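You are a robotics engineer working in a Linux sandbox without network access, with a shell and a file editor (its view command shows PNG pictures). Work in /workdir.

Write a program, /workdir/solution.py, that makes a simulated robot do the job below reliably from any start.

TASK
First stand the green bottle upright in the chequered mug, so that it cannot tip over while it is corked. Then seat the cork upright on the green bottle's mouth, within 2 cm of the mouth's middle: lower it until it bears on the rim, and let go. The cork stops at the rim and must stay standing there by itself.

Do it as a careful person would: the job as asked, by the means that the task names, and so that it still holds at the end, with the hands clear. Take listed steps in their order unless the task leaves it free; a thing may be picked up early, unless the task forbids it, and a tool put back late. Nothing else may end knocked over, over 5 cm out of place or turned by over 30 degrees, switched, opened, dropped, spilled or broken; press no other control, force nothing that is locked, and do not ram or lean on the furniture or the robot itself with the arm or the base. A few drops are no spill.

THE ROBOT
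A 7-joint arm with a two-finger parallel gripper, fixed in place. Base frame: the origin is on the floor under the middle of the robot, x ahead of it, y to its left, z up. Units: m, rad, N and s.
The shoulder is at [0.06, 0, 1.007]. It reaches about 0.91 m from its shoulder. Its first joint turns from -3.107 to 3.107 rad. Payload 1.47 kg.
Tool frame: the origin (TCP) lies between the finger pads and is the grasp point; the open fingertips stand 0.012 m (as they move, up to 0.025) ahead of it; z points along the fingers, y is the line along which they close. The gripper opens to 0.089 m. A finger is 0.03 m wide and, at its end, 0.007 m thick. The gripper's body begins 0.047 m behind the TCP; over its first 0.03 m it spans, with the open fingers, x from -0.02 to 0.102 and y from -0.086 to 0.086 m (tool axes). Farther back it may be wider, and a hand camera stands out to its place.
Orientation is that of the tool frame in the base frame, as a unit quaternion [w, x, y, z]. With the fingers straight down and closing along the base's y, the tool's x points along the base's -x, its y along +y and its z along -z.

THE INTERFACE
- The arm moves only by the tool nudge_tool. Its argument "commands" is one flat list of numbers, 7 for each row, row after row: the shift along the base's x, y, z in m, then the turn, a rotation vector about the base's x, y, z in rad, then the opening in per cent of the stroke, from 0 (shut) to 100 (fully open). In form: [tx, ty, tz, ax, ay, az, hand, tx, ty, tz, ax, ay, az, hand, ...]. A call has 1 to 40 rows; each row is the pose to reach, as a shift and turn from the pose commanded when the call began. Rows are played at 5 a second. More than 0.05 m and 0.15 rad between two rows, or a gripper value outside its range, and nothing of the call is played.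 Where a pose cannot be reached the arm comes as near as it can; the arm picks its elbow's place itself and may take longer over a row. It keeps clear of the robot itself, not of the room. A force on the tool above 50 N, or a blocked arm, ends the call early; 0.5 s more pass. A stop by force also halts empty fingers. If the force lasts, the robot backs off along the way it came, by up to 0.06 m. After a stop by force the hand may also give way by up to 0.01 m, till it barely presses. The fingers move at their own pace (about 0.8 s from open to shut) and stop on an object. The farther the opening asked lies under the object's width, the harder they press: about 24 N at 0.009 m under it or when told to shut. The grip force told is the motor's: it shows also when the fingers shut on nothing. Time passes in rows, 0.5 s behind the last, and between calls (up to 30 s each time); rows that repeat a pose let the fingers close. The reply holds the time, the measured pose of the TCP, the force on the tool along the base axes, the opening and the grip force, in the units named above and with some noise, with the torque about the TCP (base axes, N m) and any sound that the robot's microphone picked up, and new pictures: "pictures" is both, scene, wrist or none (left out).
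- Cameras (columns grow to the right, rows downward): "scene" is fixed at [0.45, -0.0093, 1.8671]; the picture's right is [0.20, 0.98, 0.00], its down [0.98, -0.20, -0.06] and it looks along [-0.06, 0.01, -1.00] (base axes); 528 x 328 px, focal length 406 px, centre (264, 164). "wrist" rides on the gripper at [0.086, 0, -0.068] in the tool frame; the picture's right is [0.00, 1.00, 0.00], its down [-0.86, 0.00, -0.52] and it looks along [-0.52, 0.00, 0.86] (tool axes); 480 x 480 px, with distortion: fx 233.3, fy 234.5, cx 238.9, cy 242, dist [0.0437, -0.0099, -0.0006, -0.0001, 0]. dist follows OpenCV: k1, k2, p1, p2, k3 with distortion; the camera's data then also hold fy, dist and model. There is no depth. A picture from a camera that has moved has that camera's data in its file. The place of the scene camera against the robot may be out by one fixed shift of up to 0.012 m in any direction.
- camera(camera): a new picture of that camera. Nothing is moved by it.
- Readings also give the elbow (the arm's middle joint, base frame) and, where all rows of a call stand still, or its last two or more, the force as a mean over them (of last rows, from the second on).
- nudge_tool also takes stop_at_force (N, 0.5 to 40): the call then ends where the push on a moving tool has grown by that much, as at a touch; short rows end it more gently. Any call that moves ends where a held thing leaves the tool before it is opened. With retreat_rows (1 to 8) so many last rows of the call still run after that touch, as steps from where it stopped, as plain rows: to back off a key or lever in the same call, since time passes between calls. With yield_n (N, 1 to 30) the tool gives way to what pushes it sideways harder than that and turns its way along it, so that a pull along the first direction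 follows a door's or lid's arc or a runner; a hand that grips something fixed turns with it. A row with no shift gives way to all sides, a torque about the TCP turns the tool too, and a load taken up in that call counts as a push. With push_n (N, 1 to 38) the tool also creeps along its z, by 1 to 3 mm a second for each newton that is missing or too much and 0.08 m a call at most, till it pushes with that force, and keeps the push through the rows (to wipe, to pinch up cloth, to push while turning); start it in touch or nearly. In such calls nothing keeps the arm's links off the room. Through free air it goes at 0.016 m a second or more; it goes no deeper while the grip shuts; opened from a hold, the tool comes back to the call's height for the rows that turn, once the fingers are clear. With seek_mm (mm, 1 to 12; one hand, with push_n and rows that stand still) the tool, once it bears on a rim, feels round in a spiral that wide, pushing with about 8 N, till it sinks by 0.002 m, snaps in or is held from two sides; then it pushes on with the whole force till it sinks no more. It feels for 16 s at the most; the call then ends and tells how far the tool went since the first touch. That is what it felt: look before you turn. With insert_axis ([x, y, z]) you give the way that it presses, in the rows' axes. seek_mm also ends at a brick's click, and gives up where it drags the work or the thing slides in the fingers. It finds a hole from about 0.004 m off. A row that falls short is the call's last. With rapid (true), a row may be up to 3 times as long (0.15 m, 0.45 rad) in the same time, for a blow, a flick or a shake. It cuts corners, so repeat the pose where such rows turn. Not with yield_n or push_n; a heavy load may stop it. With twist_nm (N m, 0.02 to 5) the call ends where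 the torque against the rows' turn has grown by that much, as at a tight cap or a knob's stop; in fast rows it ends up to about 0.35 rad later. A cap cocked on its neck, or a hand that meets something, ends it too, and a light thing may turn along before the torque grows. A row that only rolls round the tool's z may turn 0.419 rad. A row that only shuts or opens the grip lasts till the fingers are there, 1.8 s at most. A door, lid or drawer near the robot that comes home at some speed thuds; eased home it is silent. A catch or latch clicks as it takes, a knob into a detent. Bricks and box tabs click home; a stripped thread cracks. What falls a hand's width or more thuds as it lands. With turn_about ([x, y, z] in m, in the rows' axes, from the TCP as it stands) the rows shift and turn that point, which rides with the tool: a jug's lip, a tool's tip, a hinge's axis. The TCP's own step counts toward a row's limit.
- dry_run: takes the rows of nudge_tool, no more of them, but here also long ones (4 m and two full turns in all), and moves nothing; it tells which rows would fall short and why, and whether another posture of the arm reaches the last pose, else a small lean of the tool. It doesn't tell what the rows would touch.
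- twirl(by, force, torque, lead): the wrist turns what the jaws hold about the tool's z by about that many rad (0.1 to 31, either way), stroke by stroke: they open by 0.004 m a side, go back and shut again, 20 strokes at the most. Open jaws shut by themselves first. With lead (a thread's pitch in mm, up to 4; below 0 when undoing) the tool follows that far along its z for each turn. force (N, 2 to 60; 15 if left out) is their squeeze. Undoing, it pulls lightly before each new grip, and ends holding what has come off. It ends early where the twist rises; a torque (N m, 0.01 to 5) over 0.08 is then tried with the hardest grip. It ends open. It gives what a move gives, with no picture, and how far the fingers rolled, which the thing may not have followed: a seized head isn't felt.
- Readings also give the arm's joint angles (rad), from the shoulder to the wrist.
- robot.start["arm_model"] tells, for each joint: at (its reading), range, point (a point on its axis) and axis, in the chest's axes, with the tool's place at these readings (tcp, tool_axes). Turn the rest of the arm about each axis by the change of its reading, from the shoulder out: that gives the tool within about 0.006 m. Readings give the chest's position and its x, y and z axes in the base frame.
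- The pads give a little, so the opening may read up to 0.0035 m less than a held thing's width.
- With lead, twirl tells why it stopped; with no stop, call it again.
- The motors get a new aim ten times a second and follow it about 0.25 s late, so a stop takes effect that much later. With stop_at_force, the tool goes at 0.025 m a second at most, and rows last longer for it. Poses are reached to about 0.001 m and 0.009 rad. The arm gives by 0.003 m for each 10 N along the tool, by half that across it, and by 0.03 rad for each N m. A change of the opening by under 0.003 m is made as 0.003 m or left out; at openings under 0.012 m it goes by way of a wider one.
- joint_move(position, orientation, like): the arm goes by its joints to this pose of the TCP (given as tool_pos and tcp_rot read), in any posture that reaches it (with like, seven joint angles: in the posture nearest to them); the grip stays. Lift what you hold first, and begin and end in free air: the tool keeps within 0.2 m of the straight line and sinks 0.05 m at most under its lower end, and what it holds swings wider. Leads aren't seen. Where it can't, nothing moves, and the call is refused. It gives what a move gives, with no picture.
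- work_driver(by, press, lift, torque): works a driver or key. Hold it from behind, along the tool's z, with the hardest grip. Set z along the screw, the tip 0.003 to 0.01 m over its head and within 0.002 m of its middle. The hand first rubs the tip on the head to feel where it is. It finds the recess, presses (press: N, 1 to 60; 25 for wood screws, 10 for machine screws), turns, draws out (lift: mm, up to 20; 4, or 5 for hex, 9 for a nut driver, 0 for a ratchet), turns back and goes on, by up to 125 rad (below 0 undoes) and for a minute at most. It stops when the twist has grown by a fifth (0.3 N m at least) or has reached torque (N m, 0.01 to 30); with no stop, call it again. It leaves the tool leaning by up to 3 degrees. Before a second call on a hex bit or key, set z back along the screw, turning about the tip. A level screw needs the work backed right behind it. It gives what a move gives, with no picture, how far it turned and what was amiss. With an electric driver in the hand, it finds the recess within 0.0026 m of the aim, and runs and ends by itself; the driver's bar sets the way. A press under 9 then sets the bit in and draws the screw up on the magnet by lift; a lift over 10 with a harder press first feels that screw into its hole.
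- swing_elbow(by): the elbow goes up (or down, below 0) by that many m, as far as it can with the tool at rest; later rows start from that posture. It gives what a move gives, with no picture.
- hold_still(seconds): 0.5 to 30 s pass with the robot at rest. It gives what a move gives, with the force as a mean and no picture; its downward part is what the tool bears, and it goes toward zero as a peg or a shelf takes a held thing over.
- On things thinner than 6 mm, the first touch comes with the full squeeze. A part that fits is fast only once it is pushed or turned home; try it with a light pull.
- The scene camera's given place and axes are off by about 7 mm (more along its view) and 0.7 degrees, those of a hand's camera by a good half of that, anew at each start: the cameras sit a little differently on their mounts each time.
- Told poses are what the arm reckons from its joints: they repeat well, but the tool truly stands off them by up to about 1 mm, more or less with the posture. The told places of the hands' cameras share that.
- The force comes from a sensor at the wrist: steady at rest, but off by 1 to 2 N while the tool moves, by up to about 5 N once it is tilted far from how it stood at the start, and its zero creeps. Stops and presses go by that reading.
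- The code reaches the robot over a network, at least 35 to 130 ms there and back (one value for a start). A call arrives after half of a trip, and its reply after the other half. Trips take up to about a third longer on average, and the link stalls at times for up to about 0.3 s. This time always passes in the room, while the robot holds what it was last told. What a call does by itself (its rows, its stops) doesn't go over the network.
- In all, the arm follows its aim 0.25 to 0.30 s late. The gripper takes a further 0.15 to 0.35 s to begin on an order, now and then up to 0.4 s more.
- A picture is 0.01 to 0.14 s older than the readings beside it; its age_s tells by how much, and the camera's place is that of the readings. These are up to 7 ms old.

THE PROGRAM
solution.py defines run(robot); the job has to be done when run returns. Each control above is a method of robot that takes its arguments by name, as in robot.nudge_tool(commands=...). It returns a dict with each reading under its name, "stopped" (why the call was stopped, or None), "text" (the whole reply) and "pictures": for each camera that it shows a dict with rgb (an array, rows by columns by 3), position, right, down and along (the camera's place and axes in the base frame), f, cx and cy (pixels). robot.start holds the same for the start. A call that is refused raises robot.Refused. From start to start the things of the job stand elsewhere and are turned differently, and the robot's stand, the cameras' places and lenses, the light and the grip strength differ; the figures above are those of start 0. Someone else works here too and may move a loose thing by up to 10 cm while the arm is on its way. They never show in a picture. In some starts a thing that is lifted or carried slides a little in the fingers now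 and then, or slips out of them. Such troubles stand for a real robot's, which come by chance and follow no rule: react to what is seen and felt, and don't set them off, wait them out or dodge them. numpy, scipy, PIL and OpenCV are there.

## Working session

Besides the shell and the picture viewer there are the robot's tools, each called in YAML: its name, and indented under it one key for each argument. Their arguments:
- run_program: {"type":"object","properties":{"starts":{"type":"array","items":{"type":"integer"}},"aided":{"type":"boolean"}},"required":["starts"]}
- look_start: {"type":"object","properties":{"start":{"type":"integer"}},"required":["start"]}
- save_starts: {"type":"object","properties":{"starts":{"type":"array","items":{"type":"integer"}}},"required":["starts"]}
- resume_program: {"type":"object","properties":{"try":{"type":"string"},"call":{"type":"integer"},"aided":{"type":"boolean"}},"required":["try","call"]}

Start 0 reads:
time_s: 0.0
tool_pos: [0.3083, 0.0894, 1.1613]
tcp_rot: [0.002, 0.001, 1.0, 0.001]
ft_force: [0.0, 0.0, 0.0]
ft_torque: [0.0, 0.0, 0.0]
gripper_width: 0.0888
grip_force: 0.0
joint angles: [1.133, -0.764, -0.414, 2.033, -0.291, 1.817, -2.388]
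elbow: [0.0081, -0.1609, 1.2521]
chest position: [0.0, -0.0001, 1.0071]
chest axes: [[1.0, -0.0002, 0.0], [0.0002, 1.0, 0.0], [0.0, 0.0, 1.0]]
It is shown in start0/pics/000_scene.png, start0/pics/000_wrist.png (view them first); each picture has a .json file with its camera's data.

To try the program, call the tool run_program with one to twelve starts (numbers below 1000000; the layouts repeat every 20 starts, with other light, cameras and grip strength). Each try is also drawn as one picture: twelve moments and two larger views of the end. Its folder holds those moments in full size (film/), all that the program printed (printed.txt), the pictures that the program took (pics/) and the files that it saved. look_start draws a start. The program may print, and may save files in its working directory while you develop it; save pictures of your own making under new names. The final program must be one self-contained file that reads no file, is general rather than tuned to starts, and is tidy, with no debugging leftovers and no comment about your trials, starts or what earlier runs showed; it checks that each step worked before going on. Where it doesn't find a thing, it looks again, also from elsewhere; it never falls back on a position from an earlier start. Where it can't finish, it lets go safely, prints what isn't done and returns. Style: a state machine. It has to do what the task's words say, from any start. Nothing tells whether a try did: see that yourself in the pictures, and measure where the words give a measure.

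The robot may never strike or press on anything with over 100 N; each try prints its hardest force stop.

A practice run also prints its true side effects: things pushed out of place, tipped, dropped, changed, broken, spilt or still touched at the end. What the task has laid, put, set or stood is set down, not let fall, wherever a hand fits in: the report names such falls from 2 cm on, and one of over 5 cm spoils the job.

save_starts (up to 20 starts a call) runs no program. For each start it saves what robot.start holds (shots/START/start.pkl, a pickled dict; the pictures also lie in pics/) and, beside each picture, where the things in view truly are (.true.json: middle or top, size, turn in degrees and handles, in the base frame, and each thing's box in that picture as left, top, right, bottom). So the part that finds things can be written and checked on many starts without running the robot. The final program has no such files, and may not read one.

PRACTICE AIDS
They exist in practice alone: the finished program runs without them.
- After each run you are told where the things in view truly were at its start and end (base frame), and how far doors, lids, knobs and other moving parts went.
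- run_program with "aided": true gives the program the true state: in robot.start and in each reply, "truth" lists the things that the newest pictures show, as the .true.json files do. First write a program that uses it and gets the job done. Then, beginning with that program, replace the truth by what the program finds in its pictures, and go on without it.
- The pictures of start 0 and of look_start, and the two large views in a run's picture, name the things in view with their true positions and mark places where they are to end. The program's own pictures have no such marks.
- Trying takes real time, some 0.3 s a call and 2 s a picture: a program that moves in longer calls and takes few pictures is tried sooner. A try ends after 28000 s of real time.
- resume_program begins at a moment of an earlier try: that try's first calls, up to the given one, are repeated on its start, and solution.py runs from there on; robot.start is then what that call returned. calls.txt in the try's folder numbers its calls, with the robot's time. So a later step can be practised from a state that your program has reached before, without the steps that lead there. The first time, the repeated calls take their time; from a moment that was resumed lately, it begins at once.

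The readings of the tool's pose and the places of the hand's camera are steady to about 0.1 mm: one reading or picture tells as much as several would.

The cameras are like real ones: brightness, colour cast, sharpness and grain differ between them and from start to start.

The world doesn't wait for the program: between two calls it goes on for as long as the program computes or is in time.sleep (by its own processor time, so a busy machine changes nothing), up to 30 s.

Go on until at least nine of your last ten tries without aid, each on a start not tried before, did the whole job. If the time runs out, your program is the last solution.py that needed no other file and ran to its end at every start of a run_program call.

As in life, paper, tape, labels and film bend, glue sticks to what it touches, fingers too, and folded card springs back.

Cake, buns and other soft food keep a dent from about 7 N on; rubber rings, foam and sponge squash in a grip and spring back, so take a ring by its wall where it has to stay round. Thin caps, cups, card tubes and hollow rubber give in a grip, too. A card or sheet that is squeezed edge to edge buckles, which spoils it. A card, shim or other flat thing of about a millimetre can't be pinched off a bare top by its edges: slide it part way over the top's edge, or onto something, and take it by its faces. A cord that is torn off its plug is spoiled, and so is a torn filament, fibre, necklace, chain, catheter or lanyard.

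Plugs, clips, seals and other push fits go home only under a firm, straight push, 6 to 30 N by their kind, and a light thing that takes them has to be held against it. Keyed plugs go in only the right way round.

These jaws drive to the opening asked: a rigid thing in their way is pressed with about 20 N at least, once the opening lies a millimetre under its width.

```bash
cd /workdir; ls -laR . | head -50; cat start0/pics/*.json; nproc; python3 -c "import cv2, scipy, numpy; print(cv2.__version__, scipy.__version__, numpy.__version__)"; pip list 2>/dev/null
```

```text
.:
total 16
drwxr-xr-x  4 agent agent 4096 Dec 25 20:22 .
drwxr-xr-x 22 root  root  4096 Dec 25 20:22 ..
drwxr-xr-x  2 agent agent 4096 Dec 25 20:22 pics
drwxr-xr-x  3 agent agent 4096 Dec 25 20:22 start0

./pics:
total 8
drwxr-xr-x 2 agent agent 4096 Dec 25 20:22 .
drwxr-xr-x 4 agent agent 4096 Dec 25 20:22 ..

./start0:
total 12
drwxr-xr-x 3 agent agent 4096 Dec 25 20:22 .
drwxr-xr-x 4 agent agent 4096 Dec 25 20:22 ..
drwxr-xr-x 2 agent agent 4096 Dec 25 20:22 pics

./start0/pics:
total 576
drwxr-xr-x 2 agent agent   4096 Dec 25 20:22 .
drwxr-xr-x 3 agent agent   4096 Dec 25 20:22 ..
-rw-r--r-- 1 agent agent    196 Jan  1  1970 000_scene.json
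-rw-r--r-- 1 agent agent 243839 Jan  1  1970 000_scene.png
-rw-r--r-- 1 agent agent    275 Jan  1  1970 000_wrist.json
-rw-r--r-- 1 agent agent 324987 Jan  1  1970 000_wrist.png
{"position": [0.45, -0.0093, 1.8671], "right": [0.1997, 0.9799, 0.0], "down": [0.9782, -0.1993, -0.0584], "along": [-0.0572, 0.0117, -0.9983], "f": 405.8, "cx": 264.0, "cy": 164.0, "age_s": 0.038}{"position": [0.2217, 0.0898, 1.2293], "right": [0.0018, 1.0, 0.0018], "down": [0.8545, -0.0025, 0.5195], "along": [0.5195, 0.0007, -0.8545], "f": 233.3, "cx": 238.9, "cy": 242.0, "fy": 234.5, "dist": [0.0437, -0.0099, -0.0006, -0.0001, 0], "model": "radial", "age_s": 0.032}2
4.12.0 1.16.1 2.3.5
```

View /workdir/start0/pics/000_scene.png

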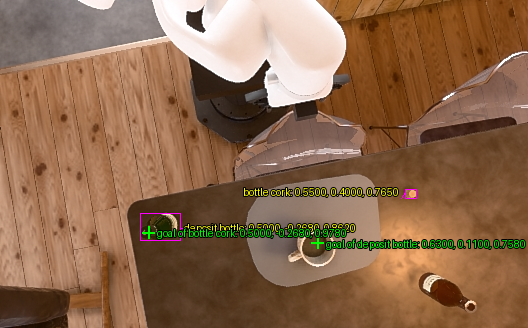

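View /workdir/start0/pics/000_wrist.png

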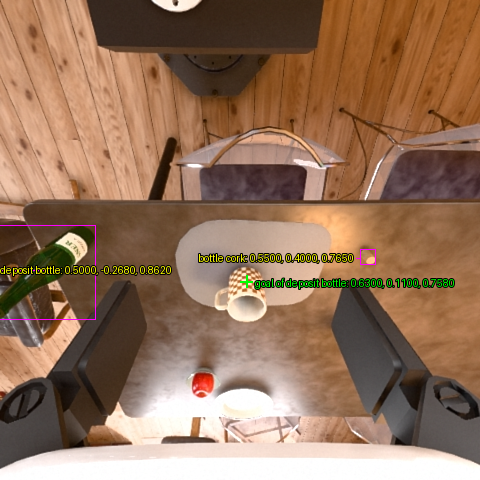

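save_starts:
  starts: [0,1,2,3,4,5,6,7,8,9,10,11,12,13,14,15,16,17,18,19]

```text
shots/0: start.pkl, pics/000_scene.true.json, pics/000_wrist.true.json
shots/1: start.pkl, pics/000_scene.true.json, pics/000_wrist.true.json
shots/2: start.pkl, pics/000_scene.true.json, pics/000_wrist.true.json
shots/3: start.pkl, pics/000_scene.true.json, pics/000_wrist.true.json
shots/4: start.pkl, pics/000_scene.true.json, pics/000_wrist.true.json
shots/5: start.pkl, pics/000_scene.true.json, pics/000_wrist.true.json
shots/6: start.pkl, pics/000_scene.true.json, pics/000_wrist.true.json
shots/7: start.pkl, pics/000_scene.true.json, pics/000_wrist.true.json
shots/8: start.pkl, pics/000_scene.true.json, pics/000_wrist.true.json
shots/9: start.pkl, pics/000_scene.true.json, pics/000_wrist.true.json
shots/10: start.pkl, pics/000_scene.true.json, pics/000_wrist.true.json
shots/11: start.pkl, pics/000_scene.true.json, pics/000_wrist.true.json
shots/12: start.pkl, pics/000_scene.true.json, pics/000_wrist.true.json
shots/13: start.pkl, pics/000_scene.true.json, pics/000_wrist.true.json
shots/14: start.pkl, pics/000_scene.true.json, pics/000_wrist.true.json
shots/15: start.pkl, pics/000_scene.true.json, pics/000_wrist.true.json
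shots/16: start.pkl, pics/000_scene.true.json, pics/000_wrist.true.json
shots/17: start.pkl, pics/000_scene.true.json, pics/000_wrist.true.json
shots/18: start.pkl, pics/000_scene.true.json, pics/000_wrist.true.json
shots/19: start.pkl, pics/000_scene.true.json, pics/000_wrist.true.json
```

```bash
cd /workdir; ls -R shots | head -30; cat shots/0/pics/*.true.json; python3 -c "
import pickle
d=pickle.load(open('shots/0/start.pkl','rb'))
for k,v in d.items():
    if k=='pictures':
        for c,p in v.items(): print(c,{a:(b if a!='rgb' else b.shape) for a,b in p.items()})
    else: print(k,v)
"; free -g; python3 -V
```

```text
shots:
0
1
10
11
12
13
14
15
16
17
18
19
2
3
4
5
6
7
8
9

shots/0:
pics
start.pkl

shots/0/pics:
000_scene.json
000_scene.png
000_scene.true.json
{"time_s": 0.0, "things": [{"name": "deposit bottle", "centre": [0.5, -0.268, 0.862], "size": [0.06, 0.06, 0.225], "yaw": 175.0, "tilt": 0, "foot_top_z": [0.75, 0.975], "box": [140, 213, 180, 240]}, {"name": "table mug", "top": [0.63, 0.11, 0.758], "size": [0.057, 0.057], "yaw": -75.0}, {"name": "bottle cork", "centre": [0.55, 0.4, 0.765], "size": [0.024, 0.024, 0.03], "yaw": -90.0, "tilt": 0, "foot_top_z": [0.75, 0.78], "box": [405, 189, 416, 198]}]}{"time_s": 0.0, "things": [{"name": "deposit bottle", "centre": [0.5, -0.268, 0.862], "size": [0.06, 0.06, 0.225], "yaw": 175.0, "tilt": 0, "foot_top_z": [0.75, 0.975], "box": [-5, 225, 95, 319]}, {"name": "table mug", "top": [0.63, 0.11, 0.758], "size": [0.057, 0.057], "yaw": -75.0}, {"name": "bottle cork", "centre": [0.55, 0.4, 0.765], "size": [0.024, 0.024, 0.03], "yaw": -90.0, "tilt": 0, "foot_top_z": [0.75, 0.78], "box": [360, 249, 375, 264]}]}stopped None
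text time_s: 0.0
tool_pos: [0.3083, 0.0894, 1.1613]
tcp_rot: [0.002, 0.001, 1.0, 0.001]
ft_force: [0.0, 0.0, 0.0]
ft_torque: [0.0, 0.0, 0.0]
gripper_width: 0.0888
grip_force: 0.0
joint angles: [1.133, -0.764, -0.414, 2.033, -0.291, 1.817, -2.388]
elbow: [0.0081, -0.1609, 1.2521]
chest position: [0.0, -0.0001, 1.0071]
chest axes: [[1.0, -0.0002, 0.0], [0.0002, 1.0, 0.0], [0.0, 0.0, 1.0]]
time_s 0.0
tool_pos [0.3083, 0.0894, 1.1613]
tcp_rot [0.002, 0.001, 1.0, 0.001]
ft_force [0.0, 0.0, 0.0]
ft_torque [0.0, 0.0, 0.0]
gripper_width 0.0888
grip_force 0.0
joint angles [1.133, -0.764, -0.414, 2.033, -0.291, 1.817, -2.388]
elbow [0.0081, -0.1609, 1.2521]
chest position [0.0, -0.0001, 1.0071]
chest axes [[1.0, -0.0002, 0.0], [0.0002, 1.0, 0.0], [0.0, 0.0, 1.0]]
scene {'position': array([ 0.45  , -0.0093,  1.8671]), 'right': array([0.1997, 0.9799, 0.    ]), 'down': array([ 0.9782, -0.1993, -0.0584]), 'along': array([-0.0572,  0.0117, -0.9983]), 'f': 405.8, 'cx': 264.0, 'cy': 164.0, 'age_s': 0.038, 'rgb': (328, 528, 3)}
wrist {'position': array([0.2217, 0.0898, 1.2293]), 'right': array([0.0018, 1.    , 0.0018]), 'down': array([ 0.8545, -0.0025,  0.5195]), 'along': array([ 5.195e-01,  7.000e-04, -8.545e-01]), 'f': 233.3, 'cx': 238.9, 'cy': 242.0, 'fy': 234.5, 'dist': array([ 0.0437, -0.0099, -0.0006, -0.0001,  0.    ]), 'model': 'radial', 'age_s': 0.032, 'rgb': (480, 480, 3)}
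arm_model {'at': [1.13254, -0.76463, -0.41294, 2.03313, -0.29182, 1.81602, -2.38709], 'range': [[-3.05433, 3.05433], [-2.02458, 2.05949], [-3.05433, 3.05433], [-0.05236, 3.15905], [-3.05433, 3.05433], [-1.65806, 3.10669], [-3.05433, 3.05433]], 'point': [[0.06, 0.0, 0.0], [0.06, 0.0, 0.0], [-0.0261, -0.1837, 0.2114], [0.0077, -0.1612, 0.2447], [0.2519, 0.0372, 0.4008], [0.2519, 0.0372, 0.4008], [0.3076, 0.0892, 0.304]], 'axis': [[0.0, 0.0, 1.0], [-0.9055, 0.4243, 0.0], [-0.2937, -0.6269, 0.7216], [-0.7065, 0.6509, 0.2779], [0.7073, 0.6629, 0.2456], [-0.6836, 0.7298, -0.001], [0.0028, 0.0012, -1.0]], 'slides': [False, False, False, False, False, False, False], 'tcp': [0.308, 0.0894, 0.1542], 'tool_axes': [[-1.0, 0.0017, -0.0028], [0.0017, 1.0, 0.0012], [0.0028, 0.0012, -1.0]]}
               total        used        free      shared  buff/cache   available
Mem:               3           0           3           0           0           3
Swap:              0           0           0
Python 3.13.15
```

```bash
cd /workdir; mkdir -p dev; cat > dev/mont.py <<'E'
import pickle,json,numpy as np,cv2
for s in range(20):
    d=pickle.load(open(f'shots/{s}/start.pkl','rb'))
    print(s,d['tool_pos'],d['tcp_rot'],d['chest position'],d['pictures']['scene']['position'],d['pictures']['scene']['f'],d['pictures']['scene']['rgb'].shape)
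    t={}
    for c in('scene','wrist'):
        for x in json.load(open(f'shots/{s}/pics/000_{c}.true.json'))['things']:
            t.setdefault(x['name'],[x,[]])[1].append(c)
    for k,(x,c) in t.items(): print('    ',k,x.get('centre',x.get('top')),x['size'],x['yaw'],x.get('foot_top_z'),c)
for g in range(5):
    rows=[]
    for s in range(4*g,4*g+4):
        d=pickle.load(open(f'shots/{s}/start.pkl','rb'))
        a=d['pictures']['scene']['rgb'];b=d['pictures']['wrist']['rgb']
        a=cv2.resize(a,(int(a.shape[1]*480/a.shape[0]),480))
        im=np.hstack([a,b])[:,:,::-1].copy()
        cv2.putText(im,str(s),(5,25),0,1,(0,255,255),2)
        rows.append(im)
    w=max(r.shape[1] for r in rows)
    cv2.imwrite(f'dev/m{g}.png',np.vstack([np.pad(r,((0,0),(0,w-r.shape[1]),(0,0))) for r in rows]))
E
python3 dev/mont.py
```

```text
0 [0.3083, 0.0894, 1.1613] [0.002, 0.001, 1.0, 0.001] [0.0, -0.0001, 1.0071] [ 0.45   -0.0093  1.8671] 405.8 (328, 528, 3)
     deposit bottle [0.5, -0.268, 0.862] [0.06, 0.06, 0.225] 175.0 [0.75, 0.975] ['scene', 'wrist']
     table mug [0.63, 0.11, 0.758] [0.057, 0.057] -75.0 None ['scene', 'wrist']
     bottle cork [0.55, 0.4, 0.765] [0.024, 0.024, 0.03] -90.0 [0.75, 0.78] ['scene', 'wrist']
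1 [0.3188, 0.0311, 1.2156] [-0.001, -0.001, 1.0, -0.001] [0.0001, 0.0001, 1.007] [ 0.4371 -0.0836  1.8497] 416.8 (328, 528, 3)
     deposit bottle [0.802, -0.232, 0.862] [0.06, 0.06, 0.225] -111.0 [0.75, 0.975] ['scene', 'wrist']
     table mug [0.58, 0.01, 0.758] [0.057, 0.057] -75.0 None ['scene', 'wrist']
     bottle cork [0.5, 0.3, 0.765] [0.024, 0.024, 0.03] -90.0 [0.75, 0.78] ['scene', 'wrist']
2 [0.4853, -0.1963, 1.1451] [0.0, 0.001, 1.0, 0.0] [-0.0002, -0.0001, 1.0069] [ 0.5596 -0.022   1.8401] 429.5 (328, 528, 3)
     deposit bottle [0.842, -0.147, 0.862] [0.06, 0.06, 0.225] -162.0 [0.75, 0.975] ['scene', 'wrist']
     table mug [0.63, 0.06, 0.758] [0.057, 0.057] -75.0 None ['scene', 'wrist']
     bottle cork [0.55, 0.35, 0.765] [0.024, 0.024, 0.03] -90.0 [0.75, 0.78] ['scene', 'wrist']
3 [0.3836, -0.079, 1.1841] [0.0, 0.0, 1.0, 0.0] [0.0002, 0.0001, 1.007] [ 0.6169 -0.1658  1.8043] 437.8 (328, 528, 3)
     deposit bottle [0.432, -0.237, 0.862] [0.06, 0.06, 0.225] -28.0 [0.75, 0.975] ['scene', 'wrist']
     table mug [0.58, 0.11, 0.758] [0.057, 0.057] -75.0 None ['scene', 'wrist']
     bottle cork [0.5, 0.4, 0.765] [0.024, 0.024, 0.03] -90.0 [0.75, 0.78] ['scene', 'wrist']
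4 [0.3991, 0.2338, 1.2131] [-0.001, 0.0, 1.0, -0.001] [-0.0001, -0.0, 1.0069] [ 0.8206 -0.2074  1.823 ] 310.8 (328, 528, 3)
     deposit bottle [0.749, -0.338, 0.862] [0.06, 0.06, 0.225] -69.0 [0.75, 0.975] ['scene', 'wrist']
     table mug [0.58, 0.06, 0.758] [0.057, 0.057] -75.0 None ['scene', 'wrist']
     bottle cork [0.5, 0.35, 0.765] [0.024, 0.024, 0.03] -90.0 [0.75, 0.78] ['scene', 'wrist']
5 [0.3576, -0.1759, 1.216] [0.0, 0.0, 1.0, 0.0] [-0.0, -0.0002, 1.007] [ 0.4222 -0.2479  2.1508] 450.6 (328, 528, 3)
     deposit bottle [0.446, -0.249, 0.862] [0.06, 0.06, 0.225] -152.0 [0.75, 0.975] ['scene', 'wrist']
     table mug [0.58, 0.06, 0.758] [0.057, 0.057] -75.0 None ['scene', 'wrist']
     bottle cork [0.5, 0.35, 0.765] [0.024, 0.024, 0.03] -90.0 [0.75, 0.78] ['scene', 'wrist']
6 [0.3786, -0.0803, 1.1567] [0.0, 0.0, 1.0, 0.0] [0.0001, -0.0001, 1.0071] [0.8757 0.2185 1.7648] 450.6 (328, 528, 3)
     deposit bottle [0.816, -0.1, 0.862] [0.06, 0.06, 0.225] 131.0 [0.75, 0.975] ['scene', 'wrist']
     table mug [0.63, 0.06, 0.758] [0.057, 0.057] -75.0 None ['scene', 'wrist']
     bottle cork [0.55, 0.35, 0.765] [0.024, 0.024, 0.03] -90.0 [0.75, 0.78] ['scene', 'wrist']
7 [0.4589, 0.0618, 1.1239] [0.001, 0.002, 1.0, -0.001] [0.0, 0.0001, 1.007] [0.5234 0.0405 1.8046] 401.1 (328, 528, 3)
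     deposit bottle [0.538, -0.259, 0.862] [0.06, 0.06, 0.225] 40.0 [0.75, 0.975] ['scene', 'wrist']
     table mug [0.58, 0.01, 0.758] [0.057, 0.057] -75.0 None ['scene', 'wrist']
     bottle cork [0.5, 0.3, 0.765] [0.024, 0.024, 0.03] -90.0 [0.75, 0.78] ['scene', 'wrist']
     chequered mug [0.585, -0.008, 0.802] [0.125, 0.086, 0.1] -75.0 [0.752, 0.852] ['scene', 'wrist']
     place mat [0.546, 0.023, 0.751] [0.378, 0.277, 0.002] -90.0 [0.75, 0.752] ['scene', 'wrist']
8 [0.3819, -0.0866, 1.1626] [0.0, 0.0, 1.0, 0.0] [-0.0001, -0.0001, 1.0071] [ 0.5192 -0.0445  1.8565] 447.6 (328, 528, 3)
     deposit bottle [0.462, -0.331, 0.862] [0.06, 0.06, 0.225] -137.0 [0.75, 0.975] ['scene', 'wrist']
     table mug [0.58, 0.06, 0.758] [0.057, 0.057] -75.0 None ['scene', 'wrist']
     bottle cork [0.5, 0.35, 0.765] [0.024, 0.024, 0.03] -90.0 [0.75, 0.78] ['scene', 'wrist']
     chequered mug [0.585, 0.042, 0.802] [0.125, 0.086, 0.1] -75.0 [0.752, 0.852] ['scene', 'wrist']
9 [0.3737, -0.0556, 1.222] [-0.002, -0.001, 1.0, 0.002] [0.0, -0.0001, 1.007] [ 0.3698 -0.2473  2.1566] 448.2 (328, 528, 3)
     deposit bottle [0.38, -0.305, 0.862] [0.06, 0.06, 0.225] -126.0 [0.75, 0.975] ['scene', 'wrist']
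     table mug [0.53, 0.01, 0.758] [0.057, 0.057] -75.0 None ['scene', 'wrist']
     bottle cork [0.45, 0.3, 0.765] [0.024, 0.024, 0.03] -90.0 [0.75, 0.78] ['scene', 'wrist']
10 [0.4607, 0.0423, 1.1345] [0.0, 0.0, 1.0, 0.0] [0.0001, -0.0, 1.0071] [0.7072 0.1983 1.7942] 417.1 (328, 528, 3)
     deposit bottle [0.662, -0.219, 0.862] [0.06, 0.06, 0.225] 8.0 [0.75, 0.975] ['scene', 'wrist']
     table mug [0.58, 0.06, 0.758] [0.057, 0.057] -75.0 None ['scene', 'wrist']
     bottle cork [0.5, 0.35, 0.765] [0.024, 0.024, 0.03] -90.0 [0.75, 0.78] ['scene', 'wrist']
     chequered mug [0.585, 0.042, 0.802] [0.125, 0.086, 0.1] -75.0 [0.752, 0.852] ['scene', 'wrist']
     place mat [0.546, 0.073, 0.751] [0.378, 0.277, 0.002] -90.0 [0.75, 0.752] ['scene', 'wrist']
11 [0.3801, -0.0945, 1.2147] [-0.001, 0.001, 1.0, 0.0] [0.0002, 0.0, 1.007] [ 0.432  -0.1918  2.1651] 448.5 (328, 528, 3)
     deposit bottle [0.54, -0.242, 0.862] [0.06, 0.06, 0.225] 112.0 [0.75, 0.975] ['scene', 'wrist']
     table mug [0.58, 0.11, 0.758] [0.057, 0.057] -75.0 None ['scene', 'wrist']
     bottle cork [0.5, 0.4, 0.765] [0.024, 0.024, 0.03] -90.0 [0.75, 0.78] ['scene', 'wrist']
12 [0.3647, -0.1399, 1.151] [0.0, 0.001, 1.0, 0.0] [0.0001, -0.0, 1.0071] [0.458  0.3023 1.832 ] 291.2 (328, 528, 3)
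     deposit bottle [0.794, -0.12, 0.862] [0.06, 0.06, 0.225] -149.0 [0.75, 0.975] ['scene', 'wrist']
     table mug [0.58, 0.11, 0.758] [0.057, 0.057] -75.0 None ['scene', 'wrist']
     bottle cork [0.5, 0.4, 0.765] [0.024, 0.024, 0.03] -90.0 [0.75, 0.78] ['scene', 'wrist']
13 [0.3166, -0.1759, 1.2205] [0.001, -0.001, 1.0, -0.001] [-0.0, -0.0002, 1.007] [ 0.4025 -0.0802  1.8627] 313.7 (328, 528, 3)
     deposit bottle [0.543, -0.352, 0.862] [0.06, 0.06, 0.225] 62.0 [0.75, 0.975] ['scene', 'wrist']
     table mug [0.63, 0.06, 0.758] [0.057, 0.057] -75.0 None ['scene', 'wrist']
     bottle cork [0.55, 0.35, 0.765] [0.024, 0.024, 0.03] -90.0 [0.75, 0.78] ['scene', 'wrist']
14 [0.3942, -0.1762, 1.1566] [0.0, 0.0, 1.0, 0.0] [0.0, -0.0, 1.007] [0.4722 0.0791 1.837 ] 385.7 (328, 528, 3)
     deposit bottle [0.406, -0.226, 0.862] [0.06, 0.06, 0.225] -64.0 [0.75, 0.975] ['scene', 'wrist']
     table mug [0.58, 0.06, 0.758] [0.057, 0.057] -75.0 None ['scene', 'wrist']
     bottle cork [0.5, 0.35, 0.765] [0.024, 0.024, 0.03] -90.0 [0.75, 0.78] ['scene', 'wrist']
15 [0.3864, 0.065, 1.192] [0.0, 0.0, 1.0, 0.0] [-0.0, -0.0, 1.007] [0.6831 0.2236 1.7875] 327.6 (328, 528, 3)
     deposit bottle [0.499, -0.326, 0.862] [0.06, 0.06, 0.225] 78.0 [0.75, 0.975] ['scene', 'wrist']
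     table mug [0.58, 0.06, 0.758] [0.057, 0.057] -75.0 None ['scene', 'wrist']
     bottle cork [0.5, 0.35, 0.765] [0.024, 0.024, 0.03] -90.0 [0.75, 0.78] ['scene', 'wrist']
     chequered mug [0.585, 0.042, 0.802] [0.125, 0.086, 0.1] -75.0 [0.752, 0.852] ['scene', 'wrist']
16 [0.3901, -0.0342, 1.1604] [0.0, 0.001, 1.0, 0.001] [-0.0002, -0.0002, 1.0072] [0.8436 0.1957 2.1368] 450.6 (328, 528, 3)
     deposit bottle [0.726, -0.268, 0.862] [0.06, 0.06, 0.225] -129.0 [0.75, 0.975] ['scene', 'wrist']
     table mug [0.58, 0.01, 0.758] [0.057, 0.057] -75.0 None ['scene', 'wrist']
     bottle cork [0.5, 0.3, 0.765] [0.024, 0.024, 0.03] -90.0 [0.75, 0.78] ['scene', 'wrist']
     chequered mug [0.585, -0.008, 0.802] [0.125, 0.086, 0.1] -75.0 [0.752, 0.852] ['scene', 'wrist']
     place mat [0.546, 0.024, 0.751] [0.378, 0.277, 0.002] -90.0 [0.75, 0.752] ['scene', 'wrist']
17 [0.3873, -0.055, 1.1271] [-0.001, 0.0, 1.0, 0.001] [0.0001, 0.0, 1.007] [ 0.527  -0.1296  1.8747] 318.5 (328, 528, 3)
     deposit bottle [0.708, -0.365, 0.862] [0.06, 0.06, 0.225] -90.0 [0.75, 0.975] ['scene', 'wrist']
     table mug [0.63, 0.01, 0.758] [0.057, 0.057] -75.0 None ['scene', 'wrist']
     bottle cork [0.55, 0.3, 0.765] [0.024, 0.024, 0.03] -90.0 [0.75, 0.78] ['scene', 'wrist']
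     chequered mug [0.635, -0.008, 0.802] [0.125, 0.086, 0.1] -75.0 [0.752, 0.852] ['scene', 'wrist']
     place mat [0.596, 0.024, 0.751] [0.378, 0.277, 0.002] -90.0 [0.75, 0.752] ['scene', 'wrist']
18 [0.3569, 0.1627, 1.2125] [0.0, 0.001, 1.0, 0.0] [-0.0001, -0.0001, 1.0069] [ 0.5213 -0.0444  1.8793] 414.9 (328, 528, 3)
     deposit bottle [0.574, -0.383, 0.862] [0.06, 0.06, 0.225] 73.0 [0.75, 0.975] ['scene', 'wrist']
     table mug [0.58, 0.06, 0.758] [0.057, 0.057] -75.0 None ['scene', 'wrist']
     bottle cork [0.5, 0.35, 0.765] [0.024, 0.024, 0.03] -90.0 [0.75, 0.78] ['scene', 'wrist']
19 [0.3065, -0.3859, 1.1219] [-0.001, -0.002, 1.0, 0.0] [-0.0, 0.0001, 1.007] [ 0.8172 -0.1103  1.7935] 444.2 (328, 528, 3)
     deposit bottle [0.575, -0.324, 0.862] [0.06, 0.06, 0.225] 99.0 [0.75, 0.975] ['scene', 'wrist']
     table mug [0.63, 0.06, 0.758] [0.057, 0.057] -75.0 None ['scene', 'wrist']
     bottle cork [0.55, 0.35, 0.765] [0.024, 0.024, 0.03] -90.0 [0.75, 0.78] ['scene', 'wrist']
```

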